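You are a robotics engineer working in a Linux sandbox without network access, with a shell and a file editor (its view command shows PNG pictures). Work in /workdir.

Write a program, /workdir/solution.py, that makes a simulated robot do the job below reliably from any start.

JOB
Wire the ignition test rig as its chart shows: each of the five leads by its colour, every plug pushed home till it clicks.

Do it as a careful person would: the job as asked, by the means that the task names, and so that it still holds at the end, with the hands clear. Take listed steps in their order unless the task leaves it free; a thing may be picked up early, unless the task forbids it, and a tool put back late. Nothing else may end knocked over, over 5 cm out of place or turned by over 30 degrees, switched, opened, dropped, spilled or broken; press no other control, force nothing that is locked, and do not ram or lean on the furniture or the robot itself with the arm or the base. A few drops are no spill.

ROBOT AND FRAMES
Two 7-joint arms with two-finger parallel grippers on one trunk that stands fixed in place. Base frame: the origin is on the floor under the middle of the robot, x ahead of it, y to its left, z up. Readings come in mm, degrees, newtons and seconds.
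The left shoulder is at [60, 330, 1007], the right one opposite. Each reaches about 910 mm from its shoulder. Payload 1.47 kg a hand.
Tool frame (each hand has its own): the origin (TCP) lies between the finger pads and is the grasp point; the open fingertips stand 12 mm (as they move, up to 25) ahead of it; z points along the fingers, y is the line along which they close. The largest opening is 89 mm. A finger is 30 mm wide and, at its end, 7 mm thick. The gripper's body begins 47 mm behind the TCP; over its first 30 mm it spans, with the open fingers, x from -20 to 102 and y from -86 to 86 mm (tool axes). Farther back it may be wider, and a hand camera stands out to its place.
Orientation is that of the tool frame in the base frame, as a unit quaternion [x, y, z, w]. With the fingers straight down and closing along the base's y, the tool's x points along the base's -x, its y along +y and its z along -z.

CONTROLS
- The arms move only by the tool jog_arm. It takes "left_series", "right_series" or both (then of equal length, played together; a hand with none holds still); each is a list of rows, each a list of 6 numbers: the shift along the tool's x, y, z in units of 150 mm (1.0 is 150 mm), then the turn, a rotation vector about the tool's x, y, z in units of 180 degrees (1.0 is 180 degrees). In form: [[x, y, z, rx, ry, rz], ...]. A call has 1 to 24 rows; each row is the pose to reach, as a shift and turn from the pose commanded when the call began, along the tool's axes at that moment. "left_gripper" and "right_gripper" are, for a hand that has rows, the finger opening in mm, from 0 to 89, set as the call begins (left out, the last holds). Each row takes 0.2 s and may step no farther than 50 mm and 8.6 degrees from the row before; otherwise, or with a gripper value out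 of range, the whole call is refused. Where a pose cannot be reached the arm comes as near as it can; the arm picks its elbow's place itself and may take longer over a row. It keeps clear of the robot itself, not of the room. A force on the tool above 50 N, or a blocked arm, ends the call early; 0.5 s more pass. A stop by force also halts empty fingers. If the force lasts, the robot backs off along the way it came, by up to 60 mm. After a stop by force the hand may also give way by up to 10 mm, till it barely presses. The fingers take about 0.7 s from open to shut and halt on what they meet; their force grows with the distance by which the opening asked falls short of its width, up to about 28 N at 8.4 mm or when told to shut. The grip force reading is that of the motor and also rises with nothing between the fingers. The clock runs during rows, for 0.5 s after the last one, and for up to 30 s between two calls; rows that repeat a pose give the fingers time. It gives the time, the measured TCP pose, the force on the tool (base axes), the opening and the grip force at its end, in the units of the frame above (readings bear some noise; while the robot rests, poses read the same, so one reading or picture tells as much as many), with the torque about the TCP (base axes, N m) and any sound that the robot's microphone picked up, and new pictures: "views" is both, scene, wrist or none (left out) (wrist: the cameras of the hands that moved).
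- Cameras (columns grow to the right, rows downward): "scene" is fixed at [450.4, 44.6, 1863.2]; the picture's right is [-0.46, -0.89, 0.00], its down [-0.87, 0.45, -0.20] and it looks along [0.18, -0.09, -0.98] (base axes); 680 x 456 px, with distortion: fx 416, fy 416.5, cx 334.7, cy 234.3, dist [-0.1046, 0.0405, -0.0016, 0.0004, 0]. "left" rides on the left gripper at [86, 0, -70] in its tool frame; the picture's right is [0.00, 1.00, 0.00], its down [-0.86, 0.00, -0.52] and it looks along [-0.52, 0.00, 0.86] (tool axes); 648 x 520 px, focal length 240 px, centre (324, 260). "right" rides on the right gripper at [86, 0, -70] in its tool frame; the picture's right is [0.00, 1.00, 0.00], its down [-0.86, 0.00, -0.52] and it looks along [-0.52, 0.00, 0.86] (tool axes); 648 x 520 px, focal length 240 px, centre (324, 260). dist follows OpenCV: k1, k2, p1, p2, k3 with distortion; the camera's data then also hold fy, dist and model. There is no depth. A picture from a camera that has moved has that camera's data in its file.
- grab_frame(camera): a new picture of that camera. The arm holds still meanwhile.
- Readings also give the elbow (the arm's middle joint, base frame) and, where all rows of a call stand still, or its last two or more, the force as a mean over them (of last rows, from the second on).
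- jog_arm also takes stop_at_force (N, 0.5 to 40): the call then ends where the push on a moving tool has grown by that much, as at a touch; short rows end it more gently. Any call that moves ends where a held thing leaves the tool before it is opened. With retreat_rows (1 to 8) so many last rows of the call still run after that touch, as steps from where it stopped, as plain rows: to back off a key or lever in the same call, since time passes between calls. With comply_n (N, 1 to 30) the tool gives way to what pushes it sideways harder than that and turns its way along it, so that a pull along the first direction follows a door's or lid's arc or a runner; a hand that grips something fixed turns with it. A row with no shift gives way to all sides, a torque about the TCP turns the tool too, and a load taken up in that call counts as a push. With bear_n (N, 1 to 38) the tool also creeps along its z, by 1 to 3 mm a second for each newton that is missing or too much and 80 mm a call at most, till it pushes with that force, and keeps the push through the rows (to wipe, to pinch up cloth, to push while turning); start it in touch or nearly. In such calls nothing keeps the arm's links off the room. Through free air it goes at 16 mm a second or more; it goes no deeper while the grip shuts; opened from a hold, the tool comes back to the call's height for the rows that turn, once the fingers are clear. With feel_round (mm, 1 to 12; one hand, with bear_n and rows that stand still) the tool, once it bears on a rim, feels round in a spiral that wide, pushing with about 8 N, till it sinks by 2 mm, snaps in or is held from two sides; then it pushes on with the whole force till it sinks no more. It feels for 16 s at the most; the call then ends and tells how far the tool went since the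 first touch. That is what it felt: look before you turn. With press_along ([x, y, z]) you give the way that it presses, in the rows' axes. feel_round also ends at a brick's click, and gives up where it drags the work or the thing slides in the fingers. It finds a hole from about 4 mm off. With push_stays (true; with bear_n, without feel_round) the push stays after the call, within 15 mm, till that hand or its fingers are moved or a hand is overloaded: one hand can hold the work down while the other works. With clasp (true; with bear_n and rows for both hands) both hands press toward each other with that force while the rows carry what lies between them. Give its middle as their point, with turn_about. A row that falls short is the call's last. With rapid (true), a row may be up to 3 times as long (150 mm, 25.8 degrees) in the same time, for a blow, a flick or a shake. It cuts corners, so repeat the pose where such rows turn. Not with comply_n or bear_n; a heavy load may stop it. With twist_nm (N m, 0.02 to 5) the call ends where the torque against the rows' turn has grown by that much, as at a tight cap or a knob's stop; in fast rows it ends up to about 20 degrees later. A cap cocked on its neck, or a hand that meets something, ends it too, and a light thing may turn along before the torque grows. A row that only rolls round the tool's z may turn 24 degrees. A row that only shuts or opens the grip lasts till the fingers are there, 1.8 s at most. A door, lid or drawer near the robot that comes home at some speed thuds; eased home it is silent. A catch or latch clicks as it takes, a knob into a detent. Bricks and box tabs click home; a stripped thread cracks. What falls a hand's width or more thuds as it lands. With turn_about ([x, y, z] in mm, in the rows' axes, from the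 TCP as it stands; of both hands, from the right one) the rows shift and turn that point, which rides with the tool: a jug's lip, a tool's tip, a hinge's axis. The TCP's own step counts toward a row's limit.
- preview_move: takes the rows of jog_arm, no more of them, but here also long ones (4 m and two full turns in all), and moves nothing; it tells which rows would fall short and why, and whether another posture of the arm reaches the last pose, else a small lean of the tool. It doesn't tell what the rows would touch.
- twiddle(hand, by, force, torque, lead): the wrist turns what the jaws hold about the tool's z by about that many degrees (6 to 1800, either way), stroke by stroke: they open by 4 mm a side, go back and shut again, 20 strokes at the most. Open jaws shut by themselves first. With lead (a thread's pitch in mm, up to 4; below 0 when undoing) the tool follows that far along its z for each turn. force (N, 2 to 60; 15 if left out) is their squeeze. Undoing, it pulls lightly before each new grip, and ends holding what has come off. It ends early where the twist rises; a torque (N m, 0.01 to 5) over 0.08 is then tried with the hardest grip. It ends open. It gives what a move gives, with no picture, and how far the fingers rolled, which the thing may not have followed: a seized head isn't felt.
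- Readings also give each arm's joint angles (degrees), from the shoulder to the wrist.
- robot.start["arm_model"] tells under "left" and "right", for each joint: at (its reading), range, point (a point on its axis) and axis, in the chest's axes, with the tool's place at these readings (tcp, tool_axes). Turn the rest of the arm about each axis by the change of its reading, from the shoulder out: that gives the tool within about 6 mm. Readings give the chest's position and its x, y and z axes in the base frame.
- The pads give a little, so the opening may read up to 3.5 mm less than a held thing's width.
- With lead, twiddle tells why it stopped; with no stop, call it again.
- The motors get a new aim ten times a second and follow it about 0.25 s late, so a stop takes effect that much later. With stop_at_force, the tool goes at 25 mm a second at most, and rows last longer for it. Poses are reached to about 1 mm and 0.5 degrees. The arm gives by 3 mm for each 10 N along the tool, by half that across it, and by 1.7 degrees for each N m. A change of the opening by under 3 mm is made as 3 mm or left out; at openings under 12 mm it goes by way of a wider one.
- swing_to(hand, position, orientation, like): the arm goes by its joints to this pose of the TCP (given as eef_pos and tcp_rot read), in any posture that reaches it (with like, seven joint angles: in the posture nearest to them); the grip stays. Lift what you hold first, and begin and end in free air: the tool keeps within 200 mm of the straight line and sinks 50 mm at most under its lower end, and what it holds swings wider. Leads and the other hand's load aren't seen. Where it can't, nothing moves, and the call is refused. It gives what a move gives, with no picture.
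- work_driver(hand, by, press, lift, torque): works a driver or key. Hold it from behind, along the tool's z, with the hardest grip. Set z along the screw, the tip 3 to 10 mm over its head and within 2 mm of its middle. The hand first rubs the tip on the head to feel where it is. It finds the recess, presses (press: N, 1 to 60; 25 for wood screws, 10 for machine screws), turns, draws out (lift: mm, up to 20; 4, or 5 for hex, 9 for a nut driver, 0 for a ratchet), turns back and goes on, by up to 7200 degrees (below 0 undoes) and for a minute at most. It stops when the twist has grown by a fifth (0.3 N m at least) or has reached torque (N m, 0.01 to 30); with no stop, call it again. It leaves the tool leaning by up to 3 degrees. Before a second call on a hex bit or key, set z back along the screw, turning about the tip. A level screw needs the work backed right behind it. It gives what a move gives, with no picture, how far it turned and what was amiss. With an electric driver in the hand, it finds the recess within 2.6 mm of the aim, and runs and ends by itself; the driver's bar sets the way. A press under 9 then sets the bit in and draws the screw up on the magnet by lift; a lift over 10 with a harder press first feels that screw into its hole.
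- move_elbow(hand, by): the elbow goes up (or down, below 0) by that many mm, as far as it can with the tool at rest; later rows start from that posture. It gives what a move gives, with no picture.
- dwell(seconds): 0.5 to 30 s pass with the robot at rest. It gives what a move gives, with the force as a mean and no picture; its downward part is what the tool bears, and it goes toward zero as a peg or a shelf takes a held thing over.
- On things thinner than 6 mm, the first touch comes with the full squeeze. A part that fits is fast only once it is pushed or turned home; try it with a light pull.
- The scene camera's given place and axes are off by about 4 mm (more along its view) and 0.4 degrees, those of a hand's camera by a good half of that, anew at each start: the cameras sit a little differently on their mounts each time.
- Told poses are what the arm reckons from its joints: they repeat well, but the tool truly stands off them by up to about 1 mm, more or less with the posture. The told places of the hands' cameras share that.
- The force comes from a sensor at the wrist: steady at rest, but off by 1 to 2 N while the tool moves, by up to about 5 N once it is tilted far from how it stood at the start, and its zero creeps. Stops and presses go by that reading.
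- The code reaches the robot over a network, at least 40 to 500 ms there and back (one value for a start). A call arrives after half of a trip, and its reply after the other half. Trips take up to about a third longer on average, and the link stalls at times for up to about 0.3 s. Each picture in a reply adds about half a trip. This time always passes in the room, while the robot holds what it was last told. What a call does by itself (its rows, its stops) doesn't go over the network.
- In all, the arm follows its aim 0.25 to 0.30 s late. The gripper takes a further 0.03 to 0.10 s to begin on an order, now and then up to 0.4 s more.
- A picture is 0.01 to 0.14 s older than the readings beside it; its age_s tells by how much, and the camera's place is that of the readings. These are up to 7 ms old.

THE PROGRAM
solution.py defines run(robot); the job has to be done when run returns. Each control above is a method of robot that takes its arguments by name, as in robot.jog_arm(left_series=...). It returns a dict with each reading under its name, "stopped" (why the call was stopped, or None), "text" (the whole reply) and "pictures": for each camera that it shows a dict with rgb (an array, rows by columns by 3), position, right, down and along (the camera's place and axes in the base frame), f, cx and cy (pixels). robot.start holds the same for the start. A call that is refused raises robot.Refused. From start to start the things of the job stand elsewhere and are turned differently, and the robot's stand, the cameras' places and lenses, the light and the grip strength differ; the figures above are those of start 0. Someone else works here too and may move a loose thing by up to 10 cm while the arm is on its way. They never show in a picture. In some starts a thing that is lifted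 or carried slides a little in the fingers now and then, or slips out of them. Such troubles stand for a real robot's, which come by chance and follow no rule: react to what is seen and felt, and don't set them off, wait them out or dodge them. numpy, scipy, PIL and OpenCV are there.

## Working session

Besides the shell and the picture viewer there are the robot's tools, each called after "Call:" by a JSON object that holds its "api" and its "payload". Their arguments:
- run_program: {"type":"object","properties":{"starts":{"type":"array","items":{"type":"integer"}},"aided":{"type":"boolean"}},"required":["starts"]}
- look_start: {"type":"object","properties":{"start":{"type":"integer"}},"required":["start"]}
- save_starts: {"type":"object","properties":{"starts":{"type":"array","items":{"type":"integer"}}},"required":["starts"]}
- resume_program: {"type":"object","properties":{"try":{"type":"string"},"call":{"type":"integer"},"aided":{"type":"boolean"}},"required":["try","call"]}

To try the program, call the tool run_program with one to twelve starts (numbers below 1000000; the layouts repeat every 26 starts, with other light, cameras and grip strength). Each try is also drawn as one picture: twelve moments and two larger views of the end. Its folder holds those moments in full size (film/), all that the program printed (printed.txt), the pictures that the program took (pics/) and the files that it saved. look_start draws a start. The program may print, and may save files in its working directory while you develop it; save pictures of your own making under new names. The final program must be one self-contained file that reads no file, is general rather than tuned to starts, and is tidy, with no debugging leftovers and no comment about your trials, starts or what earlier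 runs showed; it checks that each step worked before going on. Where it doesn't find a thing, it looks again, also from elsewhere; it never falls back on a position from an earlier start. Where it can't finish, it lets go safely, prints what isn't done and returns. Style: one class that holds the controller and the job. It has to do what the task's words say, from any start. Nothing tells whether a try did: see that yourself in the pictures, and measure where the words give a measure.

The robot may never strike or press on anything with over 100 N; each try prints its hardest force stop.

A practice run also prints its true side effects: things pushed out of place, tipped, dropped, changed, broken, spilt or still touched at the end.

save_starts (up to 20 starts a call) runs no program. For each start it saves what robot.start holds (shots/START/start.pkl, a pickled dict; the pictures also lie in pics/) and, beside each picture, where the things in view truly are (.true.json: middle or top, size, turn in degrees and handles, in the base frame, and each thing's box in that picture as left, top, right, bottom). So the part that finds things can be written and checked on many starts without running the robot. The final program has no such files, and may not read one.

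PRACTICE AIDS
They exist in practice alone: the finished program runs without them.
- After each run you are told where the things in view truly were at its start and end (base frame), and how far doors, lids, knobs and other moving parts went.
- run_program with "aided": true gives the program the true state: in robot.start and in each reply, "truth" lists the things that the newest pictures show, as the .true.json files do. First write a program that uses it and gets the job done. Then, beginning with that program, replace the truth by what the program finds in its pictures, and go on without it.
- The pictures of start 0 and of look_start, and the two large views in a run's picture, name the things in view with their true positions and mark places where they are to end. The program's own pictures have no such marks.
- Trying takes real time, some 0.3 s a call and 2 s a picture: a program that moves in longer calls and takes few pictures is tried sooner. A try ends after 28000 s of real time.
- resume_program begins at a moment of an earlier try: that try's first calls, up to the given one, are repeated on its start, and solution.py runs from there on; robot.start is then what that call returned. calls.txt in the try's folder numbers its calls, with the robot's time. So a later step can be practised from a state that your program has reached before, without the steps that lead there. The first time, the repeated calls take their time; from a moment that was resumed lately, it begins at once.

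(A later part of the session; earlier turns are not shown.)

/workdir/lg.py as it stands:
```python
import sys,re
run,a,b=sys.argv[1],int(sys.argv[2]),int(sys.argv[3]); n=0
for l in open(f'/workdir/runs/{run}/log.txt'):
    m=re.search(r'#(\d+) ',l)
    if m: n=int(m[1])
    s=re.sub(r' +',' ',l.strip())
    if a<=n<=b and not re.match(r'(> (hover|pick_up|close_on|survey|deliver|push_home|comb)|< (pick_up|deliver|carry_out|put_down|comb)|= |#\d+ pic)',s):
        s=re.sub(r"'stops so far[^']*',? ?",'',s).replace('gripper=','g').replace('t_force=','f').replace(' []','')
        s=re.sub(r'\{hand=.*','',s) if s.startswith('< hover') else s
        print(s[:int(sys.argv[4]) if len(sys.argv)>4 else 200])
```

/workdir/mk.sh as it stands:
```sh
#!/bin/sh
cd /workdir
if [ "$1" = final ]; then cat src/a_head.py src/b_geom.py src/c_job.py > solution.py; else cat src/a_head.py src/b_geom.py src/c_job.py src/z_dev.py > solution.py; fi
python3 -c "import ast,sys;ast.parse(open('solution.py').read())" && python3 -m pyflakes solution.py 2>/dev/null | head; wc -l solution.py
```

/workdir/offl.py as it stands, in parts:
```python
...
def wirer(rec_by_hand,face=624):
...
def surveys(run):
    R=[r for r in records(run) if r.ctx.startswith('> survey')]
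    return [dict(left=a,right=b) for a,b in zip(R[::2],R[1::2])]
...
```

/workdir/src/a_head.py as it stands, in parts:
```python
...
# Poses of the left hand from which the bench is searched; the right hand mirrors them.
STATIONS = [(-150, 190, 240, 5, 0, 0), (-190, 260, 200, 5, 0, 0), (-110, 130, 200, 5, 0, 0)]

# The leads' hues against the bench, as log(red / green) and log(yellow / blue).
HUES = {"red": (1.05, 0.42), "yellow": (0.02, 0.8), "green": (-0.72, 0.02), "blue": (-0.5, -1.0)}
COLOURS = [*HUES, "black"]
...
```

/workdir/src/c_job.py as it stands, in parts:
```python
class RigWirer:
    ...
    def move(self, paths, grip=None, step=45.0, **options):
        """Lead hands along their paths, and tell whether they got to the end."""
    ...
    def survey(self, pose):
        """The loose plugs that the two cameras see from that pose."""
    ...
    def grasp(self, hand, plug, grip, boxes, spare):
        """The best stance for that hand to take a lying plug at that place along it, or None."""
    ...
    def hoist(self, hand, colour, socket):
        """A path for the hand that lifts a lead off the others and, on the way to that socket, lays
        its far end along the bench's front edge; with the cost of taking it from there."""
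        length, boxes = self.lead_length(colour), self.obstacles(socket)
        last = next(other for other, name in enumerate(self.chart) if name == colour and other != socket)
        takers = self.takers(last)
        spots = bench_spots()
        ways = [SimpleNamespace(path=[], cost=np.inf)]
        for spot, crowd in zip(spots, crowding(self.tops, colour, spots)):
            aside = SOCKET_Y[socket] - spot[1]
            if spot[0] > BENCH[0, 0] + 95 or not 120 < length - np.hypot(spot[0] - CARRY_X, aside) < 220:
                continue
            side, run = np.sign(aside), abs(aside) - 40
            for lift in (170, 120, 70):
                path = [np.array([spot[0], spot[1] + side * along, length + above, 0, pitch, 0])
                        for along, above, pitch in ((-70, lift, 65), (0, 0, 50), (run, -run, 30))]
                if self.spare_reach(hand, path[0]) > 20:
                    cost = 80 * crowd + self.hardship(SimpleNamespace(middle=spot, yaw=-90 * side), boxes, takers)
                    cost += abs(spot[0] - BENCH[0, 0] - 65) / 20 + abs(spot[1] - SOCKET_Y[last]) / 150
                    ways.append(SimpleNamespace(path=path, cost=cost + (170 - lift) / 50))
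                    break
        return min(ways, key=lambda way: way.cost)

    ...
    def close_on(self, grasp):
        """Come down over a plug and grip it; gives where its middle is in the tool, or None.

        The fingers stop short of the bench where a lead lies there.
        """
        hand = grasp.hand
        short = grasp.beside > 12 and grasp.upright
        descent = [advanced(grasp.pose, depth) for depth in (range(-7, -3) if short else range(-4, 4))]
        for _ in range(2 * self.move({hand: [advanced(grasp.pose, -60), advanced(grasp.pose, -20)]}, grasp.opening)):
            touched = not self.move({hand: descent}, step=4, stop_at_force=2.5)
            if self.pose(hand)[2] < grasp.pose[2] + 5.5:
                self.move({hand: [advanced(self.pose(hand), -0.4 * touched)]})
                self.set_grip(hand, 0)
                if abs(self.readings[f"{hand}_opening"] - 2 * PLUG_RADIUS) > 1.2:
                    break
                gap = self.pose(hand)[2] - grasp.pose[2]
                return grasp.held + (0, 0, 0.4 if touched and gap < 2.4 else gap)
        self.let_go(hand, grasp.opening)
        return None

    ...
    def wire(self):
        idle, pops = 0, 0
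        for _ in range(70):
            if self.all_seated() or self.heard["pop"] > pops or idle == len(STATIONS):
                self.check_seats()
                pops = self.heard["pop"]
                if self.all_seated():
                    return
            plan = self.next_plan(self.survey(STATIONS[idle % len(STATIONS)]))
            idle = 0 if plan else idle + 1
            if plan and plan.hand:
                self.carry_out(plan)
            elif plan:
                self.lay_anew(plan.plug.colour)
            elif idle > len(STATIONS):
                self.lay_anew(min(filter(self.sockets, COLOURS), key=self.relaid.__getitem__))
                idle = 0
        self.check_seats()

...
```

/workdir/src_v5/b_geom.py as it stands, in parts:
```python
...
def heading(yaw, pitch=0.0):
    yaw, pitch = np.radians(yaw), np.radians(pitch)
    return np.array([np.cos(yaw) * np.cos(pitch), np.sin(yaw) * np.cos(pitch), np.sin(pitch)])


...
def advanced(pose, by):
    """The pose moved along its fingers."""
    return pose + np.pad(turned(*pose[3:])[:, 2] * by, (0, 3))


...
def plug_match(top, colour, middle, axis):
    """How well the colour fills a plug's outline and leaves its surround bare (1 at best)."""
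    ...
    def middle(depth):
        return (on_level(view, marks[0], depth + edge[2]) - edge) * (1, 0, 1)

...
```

View /workdir/runs/029_start163/film.png

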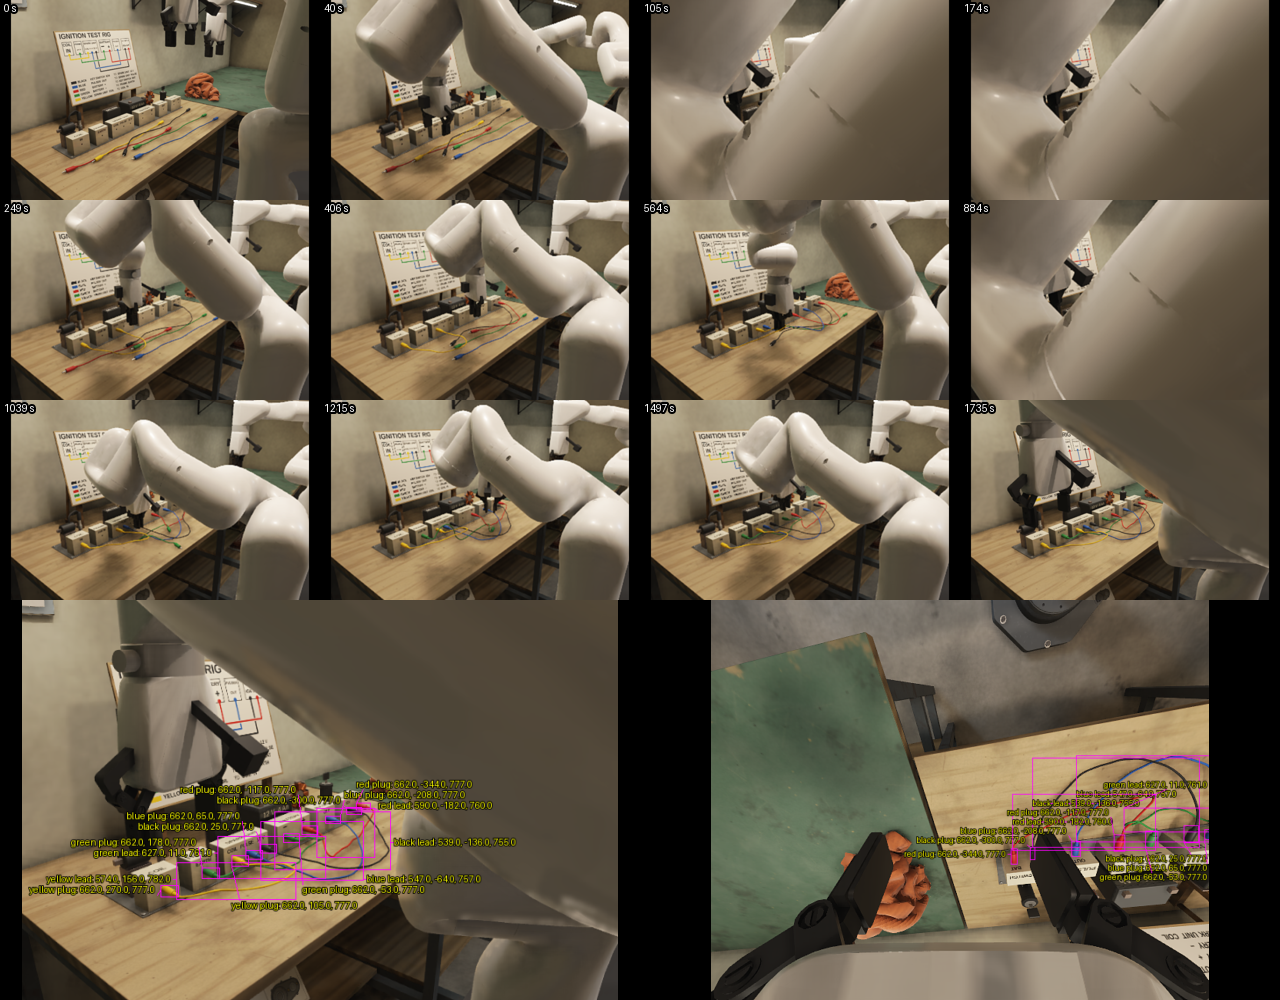

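```bash
cd /workdir; python3 lg.py 029_start169 171 190 230; echo; python3 lg.py 029_start169 54 66 260; echo; python3 lg.py 029_start157 159 166 260
```

```text
#171 t405 l [-149.5 189.8 239.6 4.6 0.2 0.1] F[0.3, -0.6, 0.4] o24.4 | r [-149.6 -189.8 240. -5.3 -0.1 0.1] F[0.0, 0.1, -0.9] o23.5 g24.0 g24.0
< survey [red(-106,-34,-132 q0.83 c[36, 19, 103]) red(-84,385,87 q0.83 c[0, 0, 0]) green(-136,-341,-86 q0.82 c[0, 0, 0]) green(-90,103,91 q0.82 c[0, 0, 0]) black(-57,-40,-40 q0.75 c[0, 1, 0]) black(-119,310,29 q0.74 c[180, 2, 0])]
> carry_out [{plug=black(-57,-40,-40 q0.75 c[0, 1, 0]) hand=right socket=8 path=[] cost=14.7 chore=6.3}]
#174 t409 l [-325.4 406.2 260.6 10. -0.1 -0.1] F[0.0, -0.4, 0.4] o24.4 | r [-62.3 -36.3 103.7 -39.7 0.1 0.1] F[0.0, 0.8, -0.4] o23.5 g24.0 g24.0
< hover [black(-57,-41,-38 q0.82 c[0, 0, 0]) 
#176 t410 r [-61.3 -37. 44.7 -38. 0. -0.1] F[0.4, 0.4, -0.6] o23.5 g24.0
#177 t413 r [-61.8 -36.4 25.1 -38. 0. -0.1] F[0.1, 0.2, 0.2] o23.5 f2.5
#178 t414 r [-61.8 -36.4 25.1 -38. 0. -0.1] F[0.2, 0.2, 0.1] o23.5
#179 t416 r [-61.8 -36.3 25.1 -38. 0. -0.1] F[0.1, 0.5, -0.1] o12.8 g0.0
< close_on [-6. 0. 19.1]
#180 t420 r [-80.2 -29.5 94.7 -36.8 0. -0.1] F[0.6, 0.5, -0.3] o0.0 f6 ['heard: thud', 'stopped in row 6 (right hand): the held thing left the tool; the commanded pose is now the measured one']
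> slacken [right]
< slacken None
> rise [right 22]
#181 t421 r [-79.8 -29.8 94.4 -36.8 -0. 0. ] F[0.1, 0.2, -0.4] o22.1 g22.0
#182 t423 r [-80.4 -29.3 115.5 -36.8 -0. 0. ] F[0.2, 0.3, -0.4] o22.1 f4
#183 t425 r [-80.4 -29.3 115.4 -36.8 -0. 0. ] F[0.1, 0.0, -0.3] o88.8 g89.0
#184 t431 r [-107.6 -93.4 220.3 -36.8 -0. 0. ] F[0.1, 1.0, -0.7] o88.8 f4
< rise True
#185 t433 l [-150. 189.8 240.2 5.2 -0.1 -0.1] F[0.1, -0.3, 0.3] o24.4 | r [-150.6 -190.6 240.4 -5.1 0. -0.1] F[-0.1, 0.3, -0.3] o23.5 g24.0 g24.0
< survey [red(-86,379,87 q0.83 c[0, 0, 0]) red(-118,-66,-100 q0.80 c[0, 2, 121]) green(-90,102,90 q0.82 c[0, 16, 122]) green(-136,-341,-86 q0.82 c[0, 0, 0]) black(-67,-34,-38 q0.75 c[19, 9, 0]) black(-119,309,29 q0.74 c[211, 3, 0]
> carry_out [{plug=black(-67,-34,-38 q0.75 c[19, 9, 0]) hand=right socket=8 path=[] cost=20.9 chore=7.4}]
#188 t437 l [-324.3 406.8 259.9 9.8 0.3 0.3] F[0.0, -0.1, 0.3] o24.4 | r [-72.4 -30.5 103.3 -37.8 0.3 -0. ] F[0.5, 0.7, -0.3] o23.5 g24.0 g24.0
< hover [black(-67,-34,-37 q0.84 c[44, 15, 0]) 
#190 t439 r [-71.5 -30.9 44.9 -37.3 -0.3 0.1] F[0.6, 0.3, 0.3] o23.5 g24.0

< survey [red(-83,397,85 q0.83 c[0, 0, 0]) red(-156,-38,-89 q0.80 c[0, 20, 28]) yellow(-75,8,-58 q0.86 c[20, 0, 0]) green(-136,-341,-85 q0.82 c[0, 0, 0]) green(-90,103,91 q0.81 c[0, 0, 17]) blue(-44,-371,-74 q0.80 c[0, 0, 0]) blue(-172,100,96 q0.76 c[0, 0, 0])
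> carry_out [{plug=yellow(-75,8,-58 q0.86 c[20, 0, 0]) hand=left socket=2 path=[] cost=6.9 chore=0.0}]
#56 t101 l [-78. 12.3 103.3 -49.5 0.1 0.3] F[-0.1, -0.3, 0.3] o24.4 | r [-324.6 -434.4 259.7 -10. 0.1 0. ] F[0.4, 0.4, -0.2] o24.4 g24.0 g24.0
< hover [yellow(-74,6,-58 q0.89 c[68, 18, 0]) 
#58 t102 l [-62.4 -4.1 88.9 -49.5 0.3 -0.4] F[0.3, -0.3, -0.4] o24.4 g24.0 ['left hand out of reach, approached as far as the arm can: row 1 (row 1: joint 7 at its end (1 is at the shoulder); short by 6.0 mm and 0.0 degrees)']
> rise [left 24]
#59 t103 l [-62.7 -4.6 88.5 -49.5 0.4 -0.2] F[0.0, 0.0, -0.2] o24.4 g24.0
#60 t105 l [-62.5 -2.7 104.6 -49. 0.2 -0.3] F[0.3, 0.3, 0.3] o24.4 f4 ['left hand out of reach, approached as far as the arm can: row 3 (row 3: joint 7 at its end (1 is at the shoulder); short by 11.0 mm and 0.0 degrees)']
< rise False
> slacken [left]
< slacken None
> rise [left 24]
#61 t106 l [-62.6 -2.8 104.3 -49. 0.2 -0.3] F[-0.1, -0.2, 0.1] o24.4 g24.0
#62 t108 l [-63. -3. 115.1 -49. 0.2 -0.3] F[-0.2, 0.1, -0.2] o24.4 f4
#63 t110 l [-63. -2.9 115.1 -49. 0.2 -0.3] F[0.1, -0.1, -0.4] o88.8 g89.0
#64 t116 l [-97.1 73.9 219.7 -49. -0.2 -0.2] F[-0.1, -0.4, 0.2] o88.8 f4
< rise True
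< close_on None
#65 t118 l [-150.3 189.5 240.5 4.7 0.3 -0.2] F[0.0, -0.1, 0.3] o23.5 | r [-149.6 -190.4 239. -5.3 -0.1 -0.1] F[0.1, 0.5, -0.4] o24.4 g24.0 g24.0
> spread_elbow [left]
#66 t120 l [-284.5 247. 290.4 -0.1 -0. 0.1] F[0.0, -0.1, 0.4] o23.5 hand=left
< spread_elbow None

#159 t404 l [-150.5 189.9 240.3 5.1 0.3 -0. ] F[-0.1, 0.3, 0.4] o23.5 | r [-150. -189.8 240. -5.2 0.2 0. ] F[0.0, 0.1, -0.2] o23.5 g24.0 g24.0
< survey [red(-222,185,73 q0.82 c[0, 1, 0]) green(-148,99,88 q0.84 c[0, 0, 0]) green(-126,-346,-89 q0.78 c[0, 0, 0]) blue(-180,-84,-77 q0.82 c[0, 19, 78]) blue(-248,159,-188 q0.54 c[77, 47, 90])]
> carry_out [{plug=red(-222,185,73 q0.82 c[0, 1, 0]) hand=right socket=9 path=[] cost=11.4 chore=0.0}]
#162 t408 l [-324.1 356.5 260.7 10. -0.1 0.1] F[0.2, 0.3, 0.8] o18.5 | r [-232.2 159.2 150. 68.5 0. -4.5] F[0.0, 0.3, -0.2] o18.5 g19.0 g19.0 ['right hand out of reach, approached as far as the arm can: row 11 (row 11: joint 7 at its end (1 is at the shoulder)
#163 t409 l [-324.8 355.2 261.1 10. -0.1 0.2] F[0.1, 0.4, 0.5] o18.5 | r [-232.6 161.2 145.1 68.9 -0.1 -4.5] F[0.0, 0.1, -0.1] o18.5 g19.0 g19.0 ['right hand out of reach, approached as far as the arm can: row 1 (row 1: joint 7 at its end (1 is at the shoulder
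< hover [red(-222,185,73 q0.82 c[0, 1, 0]) None]
#164 t412 l [-149.6 190.1 240.4 5. -0.1 -0.5] F[0.3, 0.5, 0.7] o23.5 | r [-151. -191. 239.2 -5.2 0.1 0.2] F[0.1, 0.4, -0.2] o23.5 g24.0 g24.0
> spread_elbow [right]
#165 t413 r [-285.4 -322.7 290. 0.3 0.3 -0.1] F[-0.1, 0.3, -0.1] o23.5 hand=right
< spread_elbow None
#166 t415 r [-148.9 -190.4 239.1 -5.3 -0.3 0.1] F[0.0, -0.1, -0.1] o23.5 g24.0
```

```bash
cd /workdir; cp -r src src_v6; cat src/b_geom.py
```

```text
def turned(yaw, pitch=0.0, roll=0.0):
    """Tool axes: fingers down and camera toward the robot at zero; roll is about the yaw line."""
    turn = Rotation.from_euler("ZXY", [yaw, roll, -pitch], degrees=True)
    return turn.as_matrix() @ np.diag([-1.0, 1.0, -1.0])


def heading(yaw, pitch=0.0):
    yaw, pitch = np.radians(yaw), np.radians(pitch)
    return np.array([np.cos(yaw) * np.cos(pitch), np.sin(yaw) * np.cos(pitch), np.sin(pitch)])


def corners(box):
    return np.array(list(product(*np.transpose(box))), float)


def wrap(angle):
    return (angle + 180.0) % 360.0 - 180.0


def distance(first, second):
    """How far two places lie apart, seen from above."""
    return float(np.hypot(first[0] - second[0], first[1] - second[1]))


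def mirrored(pose):
    """That pose for the left hand and its mirror image for the right one."""
    return {hand: [np.multiply(pose, (1, side, 1, side, 1, side))] for hand, side in SIDES.items()}


def holding(held, middle, yaw, roll=0.0, pitch=0.0):
    """The pose that puts a plug's middle, which lies at `held` in the tool, at that place."""
    return np.array([*(middle - turned(yaw, pitch, roll) @ held), yaw, pitch, roll])


def advanced(pose, by):
    """The pose moved along its fingers."""
    return pose + np.pad(turned(*pose[3:])[:, 2] * by, (0, 3))


def placed(points, pose):
    """Where points of the tool are at that pose."""
    return pose[:3] + points @ turned(*pose[3:]).T


def in_steps(pose, path, step):
    """The poses along a path, no farther apart than the robot takes them."""
    poses = []
    for goal in map(np.array, path):
        change = goal - pose
        turn = np.abs(change[3:]) @ (1.0, 1.5, 1.5)
        count = max(int(np.ceil(max(np.linalg.norm(change[:3]) / step, turn / 8.3) - 1e-6)), 1)
        poses += [pose + change * k / count for k in range(1, count + 1)]
        pose = goal
    return poses


def as_row(start, pose):
    back = turned(*start[3:]).T
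    turn = Rotation.from_matrix(back @ turned(*pose[3:])).as_rotvec() / np.pi
    return [*(back @ (pose[:3] - start[:3]) / 150.0).tolist(), *turn.tolist()]


def finger_points(opening, side):
    """Points on one finger's outer edges, in the tool's frame."""
    out, z = np.vstack([np.linspace(a, b, 4) for a, b in zip(FINGER_OUTLINE, FINGER_OUTLINE[1:])]).T
    out, z = np.append(0.0, out), np.append(FINGER_TIP, z)
    return np.vstack([np.column_stack([np.full_like(z, x), side * (opening / 2 + out), z])
                      for x in (-FINGER_HALF_WIDTH, 0.0, FINGER_HALF_WIDTH)])


def hand_points(opening):
    return np.vstack([finger_points(opening, 1), finger_points(opening, -1), corners(HAND_BODY)])


def seat(socket):
    """The middle of a plug that is home in that socket."""
    return np.array([-BARREL_END, SOCKET_Y[socket], SOCKET_Z])


def seated_box(socket):
    """The box round a plug that sits in that socket."""
    y, reach = SOCKET_Y[socket], PLUG_RADIUS + 0.5
    return np.array([[SLEEVE_END - BARREL_END - 5, y - reach, SOCKET_Z - reach],
                     [0, y + reach, SOCKET_Z + reach]])


def bench_spots():
    """Places at which a plug may be laid down."""
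    return np.array([[x, y, PLUG_RADIUS] for x in np.arange(BENCH[0, 0] + 45, -85, 15.0)
                     for y in np.arange(BENCH[0, 1] + 60, BENCH[1, 1] - 60, 15.0)])


def room(points, boxes):
    """The least distance from any of the points to any of the boxes."""
    outside = np.maximum(boxes[:, None, 0] - points, points - boxes[:, None, 1])
    return float(np.linalg.norm(np.maximum(outside, 0), axis=-1).min())


def dragged(plug, anchor, length):
    """How a plug comes to lie when its lead, so long, is drawn to that place; None if it stays."""
    away = (plug.middle - anchor) * (1, 1, 0)
    pull = np.linalg.norm(away) - length
    if pull < 20:
        return None
    return SimpleNamespace(middle=plug.middle - away * pull / (pull + length),
                           yaw=np.degrees(np.arctan2(away[1], away[0])))


def ramp(value, low, high):
    return np.clip((value - low) / (high - low), 0.0, 1.0)


def project(view, points):
    local = (points - view.position) @ view.axes.T
    return local[..., :2] / np.maximum(local[..., 2:], 1e-3) * view.f + view.centre


def rays(view, pixels):
    flat = (pixels - view.centre) / view.f
    return np.concatenate([flat, np.ones_like(flat[..., :1])], axis=-1) @ view.axes


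def on_level(view, pixels, height):
    """The points at that height which these pixels show."""
    ray = rays(view, np.asarray(pixels, float))
    return view.position + ray * (height - view.position[2]) / ray[..., 2:]


def sample(view, image, points):
    """The image's values at a grid of points."""
    pixels = project(view, points).astype(np.float32)
    return cv2.remap(image, pixels[..., 0], pixels[..., 1], cv2.INTER_LINEAR)


def grid(first, second):
    return np.meshgrid(first, second, indexing="ij")


def find_dots(rgb):
    """Pixel places of the small dark spots that stand alone on a lighter ground."""
    grey = rgb.astype(np.float32).mean(axis=2)
    strength = np.zeros_like(grey)
    for sigma in (1.0, 1.5, 2.2, 3.2):
        smooth = cv2.GaussianBlur(np.log(grey + 8), (0, 0), sigma)
        xx, yy = cv2.Sobel(smooth, -1, 2, 0, ksize=1), cv2.Sobel(smooth, -1, 0, 2, ksize=1)
        xy = cv2.Sobel(smooth, -1, 1, 1, ksize=3) / 4
        strength = np.maximum(strength, ((xx + yy) / 2 - np.hypot((xx - yy) / 2, xy)) * sigma ** 2)
    peaks = (strength == ndimage.maximum_filter(strength, 7)) & (strength > 0.03)
    dots = []
    for row, column in np.argwhere(peaks[7:-7, 7:-7]):
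        patch = grey[row:row + 15, column:column + 15]
        ground = np.median(patch)
        depth = np.maximum(0.7 * ground + 0.3 * patch[6:9, 6:9].min() - patch, 0)
        labels = ndimage.label(depth > 0)[0]
        spot = labels == labels[7, 7]
        if labels[7, 7] and ground > 45 and spot.sum() == spot[1:-1, 1:-1].sum():
            down, across = ndimage.center_of_mass(depth * spot)
            dots.append((column + across, row + down))
    return np.array(dots).reshape(-1, 2)


def match_socket_row(view, dots):
    """The level row of sockets that explains most dots: (count, x, y, z, yaw)."""
    if len(dots) < 2:
        return (0,)
    empty = np.ones(view.rgb.shape[:2], np.uint8)
    empty[dots[:, 1].round().astype(int), dots[:, 0].round().astype(int)] = 0
    near = ramp(cv2.distanceTransform(empty, cv2.DIST_L2, 5), 3.5, 1.0).astype(np.float32)
    ray = rays(view, dots)
    ray = ray[ray[:, 2] < -0.1]
    ray = ray[np.argsort(ray[:, 1] / ray[:, 2])] if len(ray) else ray
    ray = ray / -ray[:, 2:]
    first, second = np.triu_indices(len(ray), 1)
    span = ray[first] - ray[second]
    keep = np.abs(span[:, 0]) < span[:, 1]
    first, span = first[keep], span[keep]
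    length = np.linalg.norm(span, axis=1, keepdims=True)
    best = (0,)
    for left, right in combinations(SOCKET_Y, 2):
        drop = (left - right) / length
        keep = (drop[:, 0] > 40) & (np.linalg.norm(ray[first] * drop, axis=1) < 1000)
        if left - right < 150 or not keep.any():
            continue
        along = (span / length)[keep]
        middle = view.position + (ray[first] * drop)[keep] - left * along
        counts = sample(view, near, middle[:, None] + SOCKET_Y[:, None] * along[:, None]).sum(axis=1)
        k = counts.argmax()
        best = max(best, (counts[k], *middle[k], np.degrees(np.arctan2(-along[k, 0], along[k, 1]))))
    return best


def remounted(view, mount):
    """The view with its camera shifted and turned a little, in its own axes."""
    axes = Rotation.from_rotvec(np.radians(mount[3:])).as_matrix() @ view.axes
    return SimpleNamespace(**{**vars(view), "position": view.position + mount[:3] @ view.axes, "axes": axes})


def read_terminals(rgb):
    """The colours of the chart's ten terminals, which it draws spaced like the sockets."""
    picture = cv2.blur(rgb, (1, 3)).astype(np.float32) + 6
    ink = 1 - picture / cv2.morphologyEx(picture, cv2.MORPH_CLOSE, np.ones((1, 11)))
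    stroke = cv2.dilate(ink.max(axis=2), np.ones((1, 3)))
    rows = []
    for scale in np.arange(0.2, 0.7, 0.004):
        offsets = np.round((SOCKET_Y - SOCKET_Y[-1]) * scale).astype(int)
        room = stroke.shape[1] - offsets[0]
        weakest = np.min([stroke[:, offset:offset + room] for offset in offsets], axis=0)
        rows += [(weakest[row, column], row, column + offsets)
                 for row, column in enumerate(weakest.argmax(axis=1)) if weakest[row, column] > 0.2]
    inks = np.array([INKS[colour] for colour in COLOURS])
    inks /= np.linalg.norm(inks, axis=1, keepdims=True)
    readings = Counter()
    for _, row, columns in rows:
        tones = [ink[row, max(column - 2, 0):column + 3].sum(axis=0) for column in columns]
        colours = tuple(COLOURS[k] for k in np.argmax(tones @ inks.T, axis=1))
        if all(colours.count(colour) == 2 for colour in COLOURS):
            readings[colours] += 1
    return readings


def top_view(view, area, cell, height=3.0):
    """The picture as seen straight down from the same place, to scale at that height."""
    x, y = grid(np.arange(*area[:, 0], cell), np.arange(*area[:, 1], cell))
    points = np.dstack([x, y, np.full_like(x, height)])
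    return SimpleNamespace(
        position=view.position, axes=np.array([[0.0, 1, 0], [1, 0, 0], [0, 0, -1]]),
        f=(view.position[2] - height) / cell, cell=cell, points=points,
        centre=(view.position[:2] - points[0, 0, :2])[::-1] / cell,
        rgb=sample(view, view.rgb, points),
        seen=sample(view, np.ones(view.rgb.shape[:2], np.float32), points) > 0.999)


def hide(top, points):
    """Mark what lies behind the convex body with these corners as not seen."""
    outline = cv2.convexHull(np.clip(project(top, points), -2e4, 2e4).round().astype(np.int32))
    top.seen &= cv2.fillConvexPoly(np.zeros(top.seen.shape, np.uint8), outline, 1) == 0


def separate_colours(top):
    """Add to a top view how much each pixel shows of each lead's colour, from 0 to 1."""
    red, green, blue = np.log(top.rgb.astype(np.float32) + 6).transpose(2, 0, 1)
    redness, yellowness = red - green, (red + green) / 2 - blue
    if top.seen.any():
        redness -= np.median(redness[top.seen])
        yellowness -= np.median(yellowness[top.seen])
    nearest = ndimage.distance_transform_edt(~top.seen, return_distances=False, return_indices=True)
    ground = cv2.medianBlur(top.rgb[..., 0][tuple(nearest)], int(22 / top.cell) * 2 + 1)
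    dark = np.log(ground.astype(np.float32) + 6) - red
    strength = np.hypot(redness, yellowness)
    maps = {"black": ramp(dark - 2 * yellowness, 0.65, 1.15) * ramp(strength, 0.65, 0.5)}
    for colour, (a, b) in HUES.items():
        share = (redness * a + yellowness * b - 1.2 * np.abs(redness * b - yellowness * a)) / (a * a + b * b)
        maps[colour] = ramp(share - 0.6 * dark * (colour == "yellow"), 0.22, 0.62)
    # A blue lead's edges look black, and a black barrel has a bright streak along it.
    maps["black"] *= ramp(cv2.dilate(maps["blue"], np.ones((5, 5))), 0.8, 0.4)
    streak = cv2.getStructuringElement(cv2.MORPH_ELLIPSE, (int(4 / top.cell) * 2 + 1,) * 2)
    maps["black"] = cv2.morphologyEx(maps["black"], cv2.MORPH_CLOSE, streak)
    top.maps = {colour: (part * top.seen).astype(np.float32) for colour, part in maps.items()}


def plug_plane(view, middle, axis, along, across):
    """Points in the plane through a plug's axis that faces the camera, and how far a disc of
    unit radius on that axis reaches along it in that plane."""
    sight = (middle - view.position) / np.linalg.norm(middle - view.position)
    sideways = np.cross(axis, sight)
    sine = max(np.linalg.norm(sideways), 0.3)
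    points = middle + along[..., None] * axis + across[..., None] * sideways / sine
    return points, abs(axis @ sight) / sine


def plug_match(top, colour, middle, axis):
    """How well the colour fills a plug's outline and leaves its surround bare (1 at best)."""
    along, across = grid(np.arange(-27, 26.5, 1.0), np.arange(-10.5, 11, 1.0))
    points, slant = plug_plane(top, middle, axis, along, across)
    end = BARREL_END + slant * np.sqrt(np.maximum(PLUG_RADIUS ** 2 - across ** 2, 0))
    barrel = ramp(np.abs(across), PLUG_RADIUS + 0.5, PLUG_RADIUS - 0.5) * ramp(end - np.abs(along), -0.5, 0.5)
    sleeve = ramp(np.abs(across), 3.7, 2.7) * (along < 0)
    inside = np.maximum(barrel, sleeve)
    return float((sample(top, top.maps[colour], points) * (2 * inside - 1)).sum() / inside.sum())


def climb(score, start, steps, rounds):
    """Raise a score by trying each value up and down, with ever shorter steps."""
    best, steps = np.array(start, float), np.diag(np.array(steps, float))
    top = score(best)
    for _ in range(rounds):
        for _ in range(6):
            before = top
            for step in (*steps, *-steps):
                value = score(best + step)
                if value > top:
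                    best, top = best + step, value
            if top == before:
                break
        steps = steps / 2
    return best, top


def fit_lying_plug(top, colour, x, y):
    """The plug of that colour which lies on the bench about there."""
    def score(place):
        return plug_match(top, colour, np.array([*place[:2], PLUG_RADIUS]), heading(place[2]))

    yaw = max(range(0, 180, 20), key=lambda angle: score((x, y, angle)))
    fits = [climb(score, (x, y, angle), (2.4, 2.4, 8), 2) for angle in (yaw, yaw - 180)]
    place, quality = climb(score, max(fits, key=lambda fit: fit[1])[0], (0.6, 0.6, 2), 2)
    return SimpleNamespace(colour=colour, middle=np.array([*place[:2], PLUG_RADIUS]), yaw=place[2],
                           quality=quality, top=top)


def find_lying_plugs(top, colour):
    """All likely plugs of one colour in a top view."""
    bulk = cv2.GaussianBlur(top.maps[colour], (0, 0), 5 / top.cell)
    peaks = np.argwhere((bulk == ndimage.maximum_filter(bulk, int(20 / top.cell))) & (bulk > 0.45))
    peaks = sorted(map(tuple, peaks), key=lambda peak: -bulk[peak])[:4]
    plugs = [fit_lying_plug(top, colour, *on_level(top, peak[::-1], PLUG_RADIUS)[:2]) for peak in peaks]
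    return [plug for plug in plugs if plug.quality > 0.4]


def find_stretches(top, colour):
    """Places where a lead runs straight for a finger's width, each given as a plug lying either way."""
    yaws = range(0, 180, 15)
    lines = np.linspace(-FINGER_HALF_WIDTH, FINGER_HALF_WIDTH, 11)[:, None, None] * [heading(yaw) for yaw in yaws]
    for point in top.points[::3, ::3][top.maps[colour][::3, ::3] > 0.7]:
        fits = sample(top, top.maps[colour], point + lines).mean(axis=0)
        for turn in (0, 180) if fits.max() > 0.7 else ():
            yield SimpleNamespace(colour=colour, middle=np.array([*point[:2], PLUG_RADIUS]),
                                  yaw=yaws[fits.argmax()] - turn, top=top)


def clutter(plug, grip):
    """How much lead lies under one finger, between the fingers and under the other one, in
    square mm, when a plug is gripped so far along it."""
    along, across = grid(grip + np.arange(-FINGER_HALF_WIDTH - 1, FINGER_HALF_WIDTH + 3), np.arange(-19.5, 20))
    points = plug.middle + along[..., None] * heading(plug.yaw) + across[..., None] * heading(plug.yaw + 90)
    leads = [sample(plug.top, part, points) * ((name != plug.colour) | (np.abs(across) > 9))
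             for name, part in plug.top.maps.items()]
    return [float(part.sum()) for part in np.split(ramp(np.max(leads, axis=0), 0.2, 0.7), (11, 29), axis=1)]


def crowding(tops, colour, spots):
    """How thickly leads of other colours lie round each of those spots."""
    crowds = []
    for top in tops:
        others = ramp(np.max([part for name, part in top.maps.items() if name != colour], axis=0), 0.2, 0.7)
        crowds.append(sample(top, cv2.GaussianBlur(others, (0, 0), 22 / top.cell), spots[None])[0])
    return np.max(crowds, axis=0)


def gap_at(top, colour, socket):
    """How far short of home a top view shows a plug of that colour in the socket; endless for none."""
    gaps = np.arange(-4.0, 15.0, 0.5)
    fits = [plug_match(top, colour, seat(socket) - (gap, 0, 0), heading(0)) for gap in gaps]
    return gaps[np.argmax(fits)] if max(fits) > 0.43 else np.inf


def plug_axes(tilt):
    """A held plug's axis and the direction above it, in the tool, when its pin is tilted up so far."""
    return np.array([heading(180, -tilt), heading(180, -tilt - 90)])


def sight_held_plug(view, colour, held):
    """The pixels of a held plug's marks. The view is in the tool's frame, the plug about at `held`."""
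    step, middle = 0.2, 30
    along, across = grid(np.arange(-48, 44, step), np.arange(-middle, middle + 1) * step)
    points = np.dstack([held[0] - along, across, np.full_like(along, held[2])])
    patch, along = sample(view, view.rgb.astype(np.float32), points), along[:, 0]
    ground = np.median(patch[along < -30], axis=(0, 1)) + 1
    body = np.median(patch[np.abs(along) < 14, middle - 10:middle + 11], axis=(0, 1)) + 1
    weights = (colour != "black") * body / np.linalg.norm(body) - ground / np.linalg.norm(ground)
    weights /= np.linalg.norm(weights) + 1e-6

    # The front edge is an arc on either side of the pin.
    columns = np.r_[middle - 20:middle - 9, middle + 10:middle + 21]
    rows = np.flatnonzero((along > 8) & (along < 36))
    arc = rows[:, None] - np.round(0.019 * (columns - middle) ** 2).astype(int)
    edges = sum(patch[arc - k, columns] - patch[arc + k, columns] for k in (2, 4, 6)).mean(axis=1)
    near = np.abs(rows - rows[(edges @ weights).argmax()]) * step < 2.5
    front = rows[(np.linalg.norm(edges, axis=1) * near).argmax()]

    # The sleeve ends where the outline narrows to the lead's width.
    rises = np.pad(np.gradient(patch @ weights, axis=1), ((0, 0), (20, 20)))
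    centres = np.arange(-12, 13) + middle + 20
    widths = np.array([(rises[:, centres - half] - rises[:, centres + half]).max(axis=1) for half in range(20)])
    widths /= np.linalg.norm(np.maximum(widths[6:], 0), axis=0) + 1e-3
    ahead = np.arange(-22, 31)
    halves = np.round(np.interp(ahead * step, (-1.2, 0.6, 6.0), (1.7, 2.45, 3.2)) / step).astype(int)
    rows = np.flatnonzero((along > max(along[front] - 56, -43)) & (along < along[front] - 36))
    rear = rows[widths[halves, rows[:, None] + ahead].mean(axis=1).argmax()]
    return project(view, points[[front, rear], middle])


def held_tilt(view, marks, held):
    """How far a held plug's pin is tilted up, going by how far apart its marks are seen, and
    whether the place of its front edge bears that out."""
    def places(pixels):
        return on_level(view, pixels, held[2])[:, 0]

    tilts = np.arange(-25.0, 21.0)
    expected = [places(project(view, held + PLUG_MARKS @ plug_axes(tilt))) for tilt in tilts]
    tilt = float(np.interp(np.ptp(places(marks)), np.ptp(expected, axis=1), tilts))
    ahead = expected[tilts.searchsorted(0)][0] - places(marks)[0]
    return tilt, abs(3 * ahead - 1.4 - tilt) < 6 + abs(tilt) / 5


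def held_middle(view, marks, held, tilt, touch):
    """Where a held plug's middle is in the tool.

    Its front edge lies on a line of sight. How far along that line follows from the pose `touch`,
    at which the pin met the rig's face, or else from the bench on which the barrel lay.
    """
    axes = plug_axes(tilt)
    edge = PLUG_MARKS[0] @ axes

    def middle(depth):
        return (on_level(view, marks[0], depth + edge[2]) - edge) * (1, 0, 1)

    if touch is None:
        return middle(held[2] - BARREL_END * abs(axes[0, 2]))
    depths = held[2] + np.array([-8.0, 6.0])
    return middle(np.interp(0, [placed(middle(depth) + PIN_TIP * axes[0], touch)[0] for depth in depths], depths))
```

```bash
cd /workdir; cat > lint.py <<'EOF'
import ast, sys, re, builtins
src = open('solution.py').read(); tree = ast.parse(src)
loads = {}
for n in ast.walk(tree):
    if isinstance(n, ast.Name) and isinstance(n.ctx, ast.Load): loads[n.id] = loads.get(n.id, 0) + 1
attrs = {n.attr for n in ast.walk(tree) if isinstance(n, ast.Attribute) and isinstance(n.ctx, ast.Load)}
top = set()
for n in tree.body:
    if isinstance(n, (ast.Import, ast.ImportFrom)): top |= {(a.asname or a.name).split('.')[0] for a in n.names}
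    elif isinstance(n, (ast.FunctionDef, ast.ClassDef)): top.add(n.name)
    elif isinstance(n, ast.Assign):
        for t in n.targets: top |= {x.id for x in ast.walk(t) if isinstance(x, ast.Name)}
print('unused top:', sorted(t for t in top if t not in loads and t != 'run'))
for c in [n for n in tree.body if isinstance(n, ast.ClassDef)]:
    print('unused methods:', [m.name for m in c.body if isinstance(m, ast.FunctionDef) and m.name not in attrs and m.name != '__init__'])
stores = {n.attr for n in ast.walk(tree) if isinstance(n, ast.Attribute) and isinstance(n.ctx, ast.Store)}
kw = {k.arg for n in ast.walk(tree) if isinstance(n, ast.Call) and getattr(n.func, 'id', '') == 'SimpleNamespace' for k in n.keywords}
print('stored never read:', sorted((stores | kw) - attrs - {None}))
for f in [n for n in ast.walk(tree) if isinstance(n, ast.FunctionDef)]:
    st = {x.id for x in ast.walk(f) if isinstance(x, ast.Name) and isinstance(x.ctx, ast.Store)} | {a.arg for x in ast.walk(f) if isinstance(x, ast.arguments) for a in x.args + ([x.vararg] if x.vararg else []) + ([x.kwarg] if x.kwarg else [])}
    ld = {x.id for x in ast.walk(f) if isinstance(x, ast.Name) and isinstance(x.ctx, ast.Load)}
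    un = st - ld - {'_', 'self'}
    if un: print('unused local in', f.name, un)
    if f in tree.body or any(f in c.body for c in tree.body if isinstance(c, ast.ClassDef)):
        inner = {x.name for x in ast.walk(f) if isinstance(x, ast.FunctionDef)}
        und = ld - st - top - set(dir(builtins)) - inner
        if und: print('UNDEFINED in', f.name, und)
        sh = (st | (inner - {f.name})) & top
        if sh: print('shadows in', f.name, sh)
print('long lines:', [i + 1 for i, l in enumerate(src.split('\n')) if len(l) > 120])
print('words:', [(i + 1, l.strip()[:80]) for i, l in enumerate(src.split('\n')) if re.search(r'\b(trial|debug|TODO|open\(|truth|earlier run)', l)])
EOF
./mk.sh final; python3 lint.py
```

```text
1269 solution.py
unused top: []
unused methods: []
stored never read: []
shadows in read_terminals {'room'}
shadows in hoist {'run'}
long lines: []
words: []
```

```bash
cd /workdir; for d in runs/02[0239]_*; do [ -f $d/log.txt ] && echo -n "$(basename $d):$(grep -c '^> survey' $d/log.txt) "; done; echo; python3 lg.py 029_start170 213 224 200
```

```text
020_start16:22 020_start17:18 020_start18:24 020_start19:12 020_start20:13 020_start21:11 022_start126:20 022_start127:19 022_start128:15 022_start129:11 022_start130:13 022_start131:14 023_start132:16 023_start133:14 023_start134:16 023_start135:17 023_start136:17 023_start137:14 023_start138:15 023_start139:17 023_start143:70 023_start144:11 023_start147:17 023_start154:14 029_start157:16 029_start158:19 029_start163:30 029_start164:12 029_start169:19 029_start170:14 
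#213 t613 l [-148.8 190.4 240.2 4.7 -0. -0.1] F[0.1, 0.3, -0.5] o24.4 | r [-150.1 -189.7 240.1 -5.1 0. -0.1] F[0.5, 0.3, -0.1] o23.7 g24.0 g24.0
< survey [blue(-193,259,87 q0.86 c[0, 0, 0]) blue(-143,-233,-85 q0.81 c[0, 1, 0])]
> carry_out [{plug=blue(-143,-233,-85 q0.81 c[0, 1, 0]) hand=right socket=7 path=[] cost=13.2 chore=0.4}]
#216 t616 l [-224.9 307.2 259.7 9.9 -0.1 0.4] F[0.4, 0.8, -0.5] o24.4 | r [-144.2 -227. 102.8 -84.8 -0.2 -0.1] F[0.1, 0.0, -0.6] o23.7 g24.0 g24.0
< hover [blue(-144,-233,-86 q0.81 c[31, 10, 20]) 
#218 t618 r [-144.2 -226.2 44.8 -86.2 0.2 0.2] F[0.3, 0.0, -0.2] o23.7 g24.0
#219 t620 r [-144. -226.4 38.3 -86.2 0.2 0.2] F[0.3, 0.3, 0.7] o23.7 f2.5
#220 t621 r [-144.3 -226.8 35.8 -85.7 -0.3 -0.1] F[0.9, 0.1, 1.4] o23.7 f2.5
> rise [right 24]
#221 t622 r [-144.3 -226.9 35.7 -85.7 -0.3 -0.1] F[1.0, 0.2, 1.3] o23.7 g24.0
#222 t626 r [-144.3 -227.6 114.5 -85.7 -0.3 -0.1] F[0.2, -0.3, -0.1] o23.7 f4
#223 t628 r [-144.6 -226.8 114.7 -85.7 -0.3 -0.1] F[0.2, -0.1, 0.1] o88.4 g89.0
#224 t633 r [-145.9 -212.6 219.8 -85.7 -0.3 -0.1] F[0.0, 0.2, 0.3] o88.4 f4
< rise True
< close_on None
```

```bash
cd /workdir; cat offl.py; cat t8.py | head -40; grep -n "pic" runs/029_start170/log.txt | sed -n 20,24p; ls runs/029_start170/pics | head -5; df -h /workdir | tail -1; nproc
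```

```text
"""offline: rebuild views from a run's log"""
import re,sys,glob,numpy as np,cv2,json
from see import picmap,rd,save,up
import crop
G={}
exec(open('/workdir/src/a_head.py').read()+open('/workdir/src/b_geom.py').read()+open('/workdir/src/c_job.py').read(),G)
globals().update({k:v for k,v in G.items() if not k.startswith('__')})
def records(run):
    txt=open(f'/workdir/runs/{run}/log.txt').read(); cal=txt.split('< calibrate')[1].split('\n>')[0]
    f=np.array(re.search(r'array\(\[(.*?)\]',cal,re.S)[1].replace('\n','').split(','),float)
    mount=dict(left=f[7:13],right=f[16:22]); pm=picmap(run); pose={}; op={}; ctx=[]; seated=[]; out=[]
    for l in txt.split('\n'):
        s=l.strip()
        for h,p,o in re.findall(r' ([lr]) \[(.*?)\] F\[.*?\] o([\d.]+)',l): pose[h]=np.array(p.split(),float); op[h]=float(o)
        if s.startswith('> '): ctx.append(s)
        elif s.startswith('< ') and ctx: ctx.pop()
        if '= seated' in l: seated=eval(re.search(r'\[.*?\]',l)[0])
        if '> carry_out' in l: sock=int(re.search(r'socket=(\d+)',l)[1])
        if '< push_home True' in l: seated=seated+[sock]
        m=re.match(r'#(\d+) pic (\w+)',s)
        if m and int(m[1]) in pm: out.append(SimpleNamespace(n=int(m[1]),hand=m[2],pose=pose.get(m[2][0]),opening=op.get(m[2][0]),ctx=ctx[-1] if ctx else '',file=pm[int(m[1])],mount=mount[m[2]],seated=list(seated)))
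    return out
def wirer(rec_by_hand,face=624):
    w=RigWirer.__new__(RigWirer); w.seated=set(list(rec_by_hand.values())[0].seated); w.readings={f'{h}_opening':r.opening for h,r in rec_by_hand.items()}
    w.pose=lambda h: rec_by_hand[h].pose
    def view(h):
        r=rec_by_hand[h]; p=crop.pic(r.file)
        v=remounted(SimpleNamespace(hand=h,rgb=p['rgb'],f=p['f'],centre=np.array([p['cx'],p['cy']])-0.5,position=CAMERA_PLACE,axes=CAMERA_AXES),r.mount)
        v.position,v.axes=placed(v.position,r.pose),v.axes@turned(*r.pose[3:]).T
        return v
    w.view=view; w.move=lambda *a,**k: True; w.setbacks=[]; w.misses=Counter(); w.relaid=Counter(); w.troubles=Counter(); w.travel=w.move; w.take_station=w.move
    w.chart=tuple("yellow green yellow blue black green red blue black red".split())
    return w
def surveys(run):
    R=[r for r in records(run) if r.ctx.startswith('> survey')]
    return [dict(left=a,right=b) for a,b in zip(R[::2],R[1::2])]
def draw(w,plugs,extra=None):
    a,b=w.tops; cell=a.cell
    H=a.rgb.shape[0]; W=int((BENCH[1,1]-BENCH[0,1])/cell)+1; im=np.zeros((H,W,3),np.uint8)
    k=int(-BENCH[0,1]/cell); im[:,:k]=b.rgb[:,:k]; j=int(90/cell); n=min(a.rgb.shape[1]-j,W-k); im[:,k:k+n]=a.rgb[:,j:j+n]
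    im=np.ascontiguousarray(im[::-1,::-1]); px=lambda p:(int(W-1-(p[1]-BENCH[0,1])/cell),int(H-1-(p[0]-BENCH[0,0])/cell))
    for p in plugs:
        cv2.line(im,px(p.middle),px(p.middle+30*heading(p.yaw)),(255,255,255),1)
        cv2.putText(im,','.join(f'{c:.0f}' for c in clutter(p,-6)),px(p.middle+(12,20,0)),0,0.4,(255,255,255),1)
    if extra: extra(im,px)
    return im[int(90/cell):]
if __name__=='__main__':
    ims=[]
    for a in sys.argv[1:]:
        run,ns=a.split(':'); S=surveys(run)
        for n in ns.split(','):
            s=min(S,key=lambda s:abs(s['left'].n-int(n))); w=wirer(s); im=draw(w,w.survey(STATIONS[0])); cv2.putText(im,f"{run[9:]}:{s['left'].n}",(4,14),0,0.5,(255,255,0),1); ims.append(im)
    crop.grid(ims,'a',2)
import re,glob,sys,numpy as np
# depth of plug middle after each press
for run in sorted(sum([glob.glob(f'/workdir/runs/{a}') for a in sys.argv[1:]],[])):
    out=[];held=None
    for l in open(run+'/log.txt'):
        s=l.strip()
        if s.startswith('> push_home'): sock=re.search(r'\] (\d) ',s)[1]
        if s.startswith('~ held_middle'): held=np.array(s[s.rindex('[')+1:-1].split(),float)
        m=re.match(r'#(\d+) t\d+ ([lr]) \[(.*?)\] F\[(.*?)\].*force=(1[2-9]|2[0-4])',s)
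        if m and held is not None:
            p=np.array(m[3].split(),float); out.append(f"{m[2]}{sock}:{p[0]-held[0]+held[2]*np.sin(np.radians(p[4])):.1f}{'' if 'snap' in s else '!'}")
    print(run[-7:],' '.join(out))
57:      #37 pic left
65:  < pick_up [-6.   0.  19.1]
70:      #44 pic left
88:  #54 pic left
89:  #55 pic right
000_left.json
000_left.png
000_right.json
000_right.png
000_scene.json
/dev/vda        252G  4.5G   77G   6% /
2
```

```bash
cd /workdir; cat > t10.py <<'EOF'
import glob,sys,os
from offl import *
rows=[]
for d in sorted(sum([glob.glob(f'/workdir/runs/{a}') for a in sys.argv[1:]],[])):
    run=os.path.basename(d)
    try: S=surveys(run)
    except Exception as e: print(run,e); continue
    for s in S[:24:2]:
        w=wirer(s)
        for p in w.survey(STATIONS[0]):
            o=max((plug_match(p.top,c,p.middle,heading(p.yaw)),c) for c in COLOURS if c!=p.colour)
            rows.append((p.quality-o[0],run,s['left'].n,p.colour,round(p.quality,2),o[1],round(o[0],2),p.middle[:2].round()))
rows.sort(key=lambda r:r[0]); print(len(rows))
for r in rows[:14]: print(r)
EOF
timeout 560 python3 t10.py '029_*' '023_*' '022_*'
```

```text
1022
(0.40388261575741496, '023_start138', 65, 'black', 0.41, 'blue', 0.0, array([-104.,  254.]))
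(0.4075237112452928, '023_start139', 270, 'green', 0.46, 'black', 0.05, array([ -85., -276.]))
(0.458268770030933, '029_start163', 340, 'black', 0.46, 'blue', 0.0, array([-144.,  191.]))
(0.47290319057160646, '029_start163', 72, 'green', 0.52, 'yellow', 0.04, array([-123.,  158.]))
(0.47313930136744964, '022_start126', 98, 'black', 0.5, 'blue', 0.03, array([ -18., -184.]))
(0.4802325992000297, '023_start143', 179, 'green', 0.54, 'blue', 0.06, array([-89., 100.]))
(0.4900870807865263, '023_start134', 218, 'blue', 0.49, 'yellow', 0.0, array([-126., -308.]))
(0.5048720496337801, '023_start135', 73, 'red', 0.5, 'green', 0.0, array([-119.,  257.]))
(0.5229727101617484, '029_start163', 224, 'black', 0.55, 'blue', 0.03, array([-93., 145.]))
(0.5241978687183261, '023_start143', 104, 'black', 0.52, 'yellow', 0.0, array([-136.,  -69.]))
(0.5246805654317773, '029_start163', 151, 'black', 0.55, 'blue', 0.03, array([-94., 142.]))
(0.5337553303979861, '029_start163', 186, 'black', 0.55, 'blue', 0.02, array([-93., 145.]))
(0.5339907679461767, '029_start158', 146, 'blue', 0.53, 'red', 0.0, array([-95., 182.]))
(0.5390715402439482, '023_start138', 185, 'black', 0.56, 'green', 0.02, array([-106.,  221.]))
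```

```bash
cd /workdir; python3 - <<'EOF'
import re
def sub(f,a,b):
    s=open(f).read(); assert s.count(a)==1,(a,s.count(a)); open(f,'w').write(s.replace(a,b))
sub('src/b_geom.py','''        room = stroke.shape[1] - offsets[0]
        weakest = np.min([stroke[:, offset:offset + room] for offset in offsets], axis=0)''','''        width = stroke.shape[1] - offsets[0]
        weakest = np.min([stroke[:, offset:offset + width] for offset in offsets], axis=0)''')
sub('src/c_job.py','side, run = np.sign(aside), abs(aside) - 40','side, sweep = np.sign(aside), abs(aside) - 40')
sub('src/c_job.py','(run, -run, 30))]','(sweep, -sweep, 30))]')
sub('src/c_job.py','''        for _ in range(2 * self.move({hand: [advanced(grasp.pose, -60), advanced(grasp.pose, -20)]}, grasp.opening)):
''','''        arrived = self.move({hand: [advanced(grasp.pose, -60), advanced(grasp.pose, -20)]}, grasp.opening)
        for _ in range(2 if arrived else 0):
''')
sub('src/c_job.py','for _ in range(70):','for _ in range(MOST_TRIES):')
sub('src/a_head.py','''STATIONS = [(-150, 190, 240, 5, 0, 0), (-190, 260, 200, 5, 0, 0), (-110, 130, 200, 5, 0, 0)]
''','''STATIONS = [(-150, 190, 240, 5, 0, 0), (-190, 260, 200, 5, 0, 0), (-110, 130, 200, 5, 0, 0)]
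# How many tries at a plug the whole job may take.
MOST_TRIES = 70
''')
EOF
./mk.sh final; python3 lint.py; ./mk.sh
```

```text
1272 solution.py
unused top: []
unused methods: []
stored never read: []
long lines: []
words: []
1333 solution.py
```

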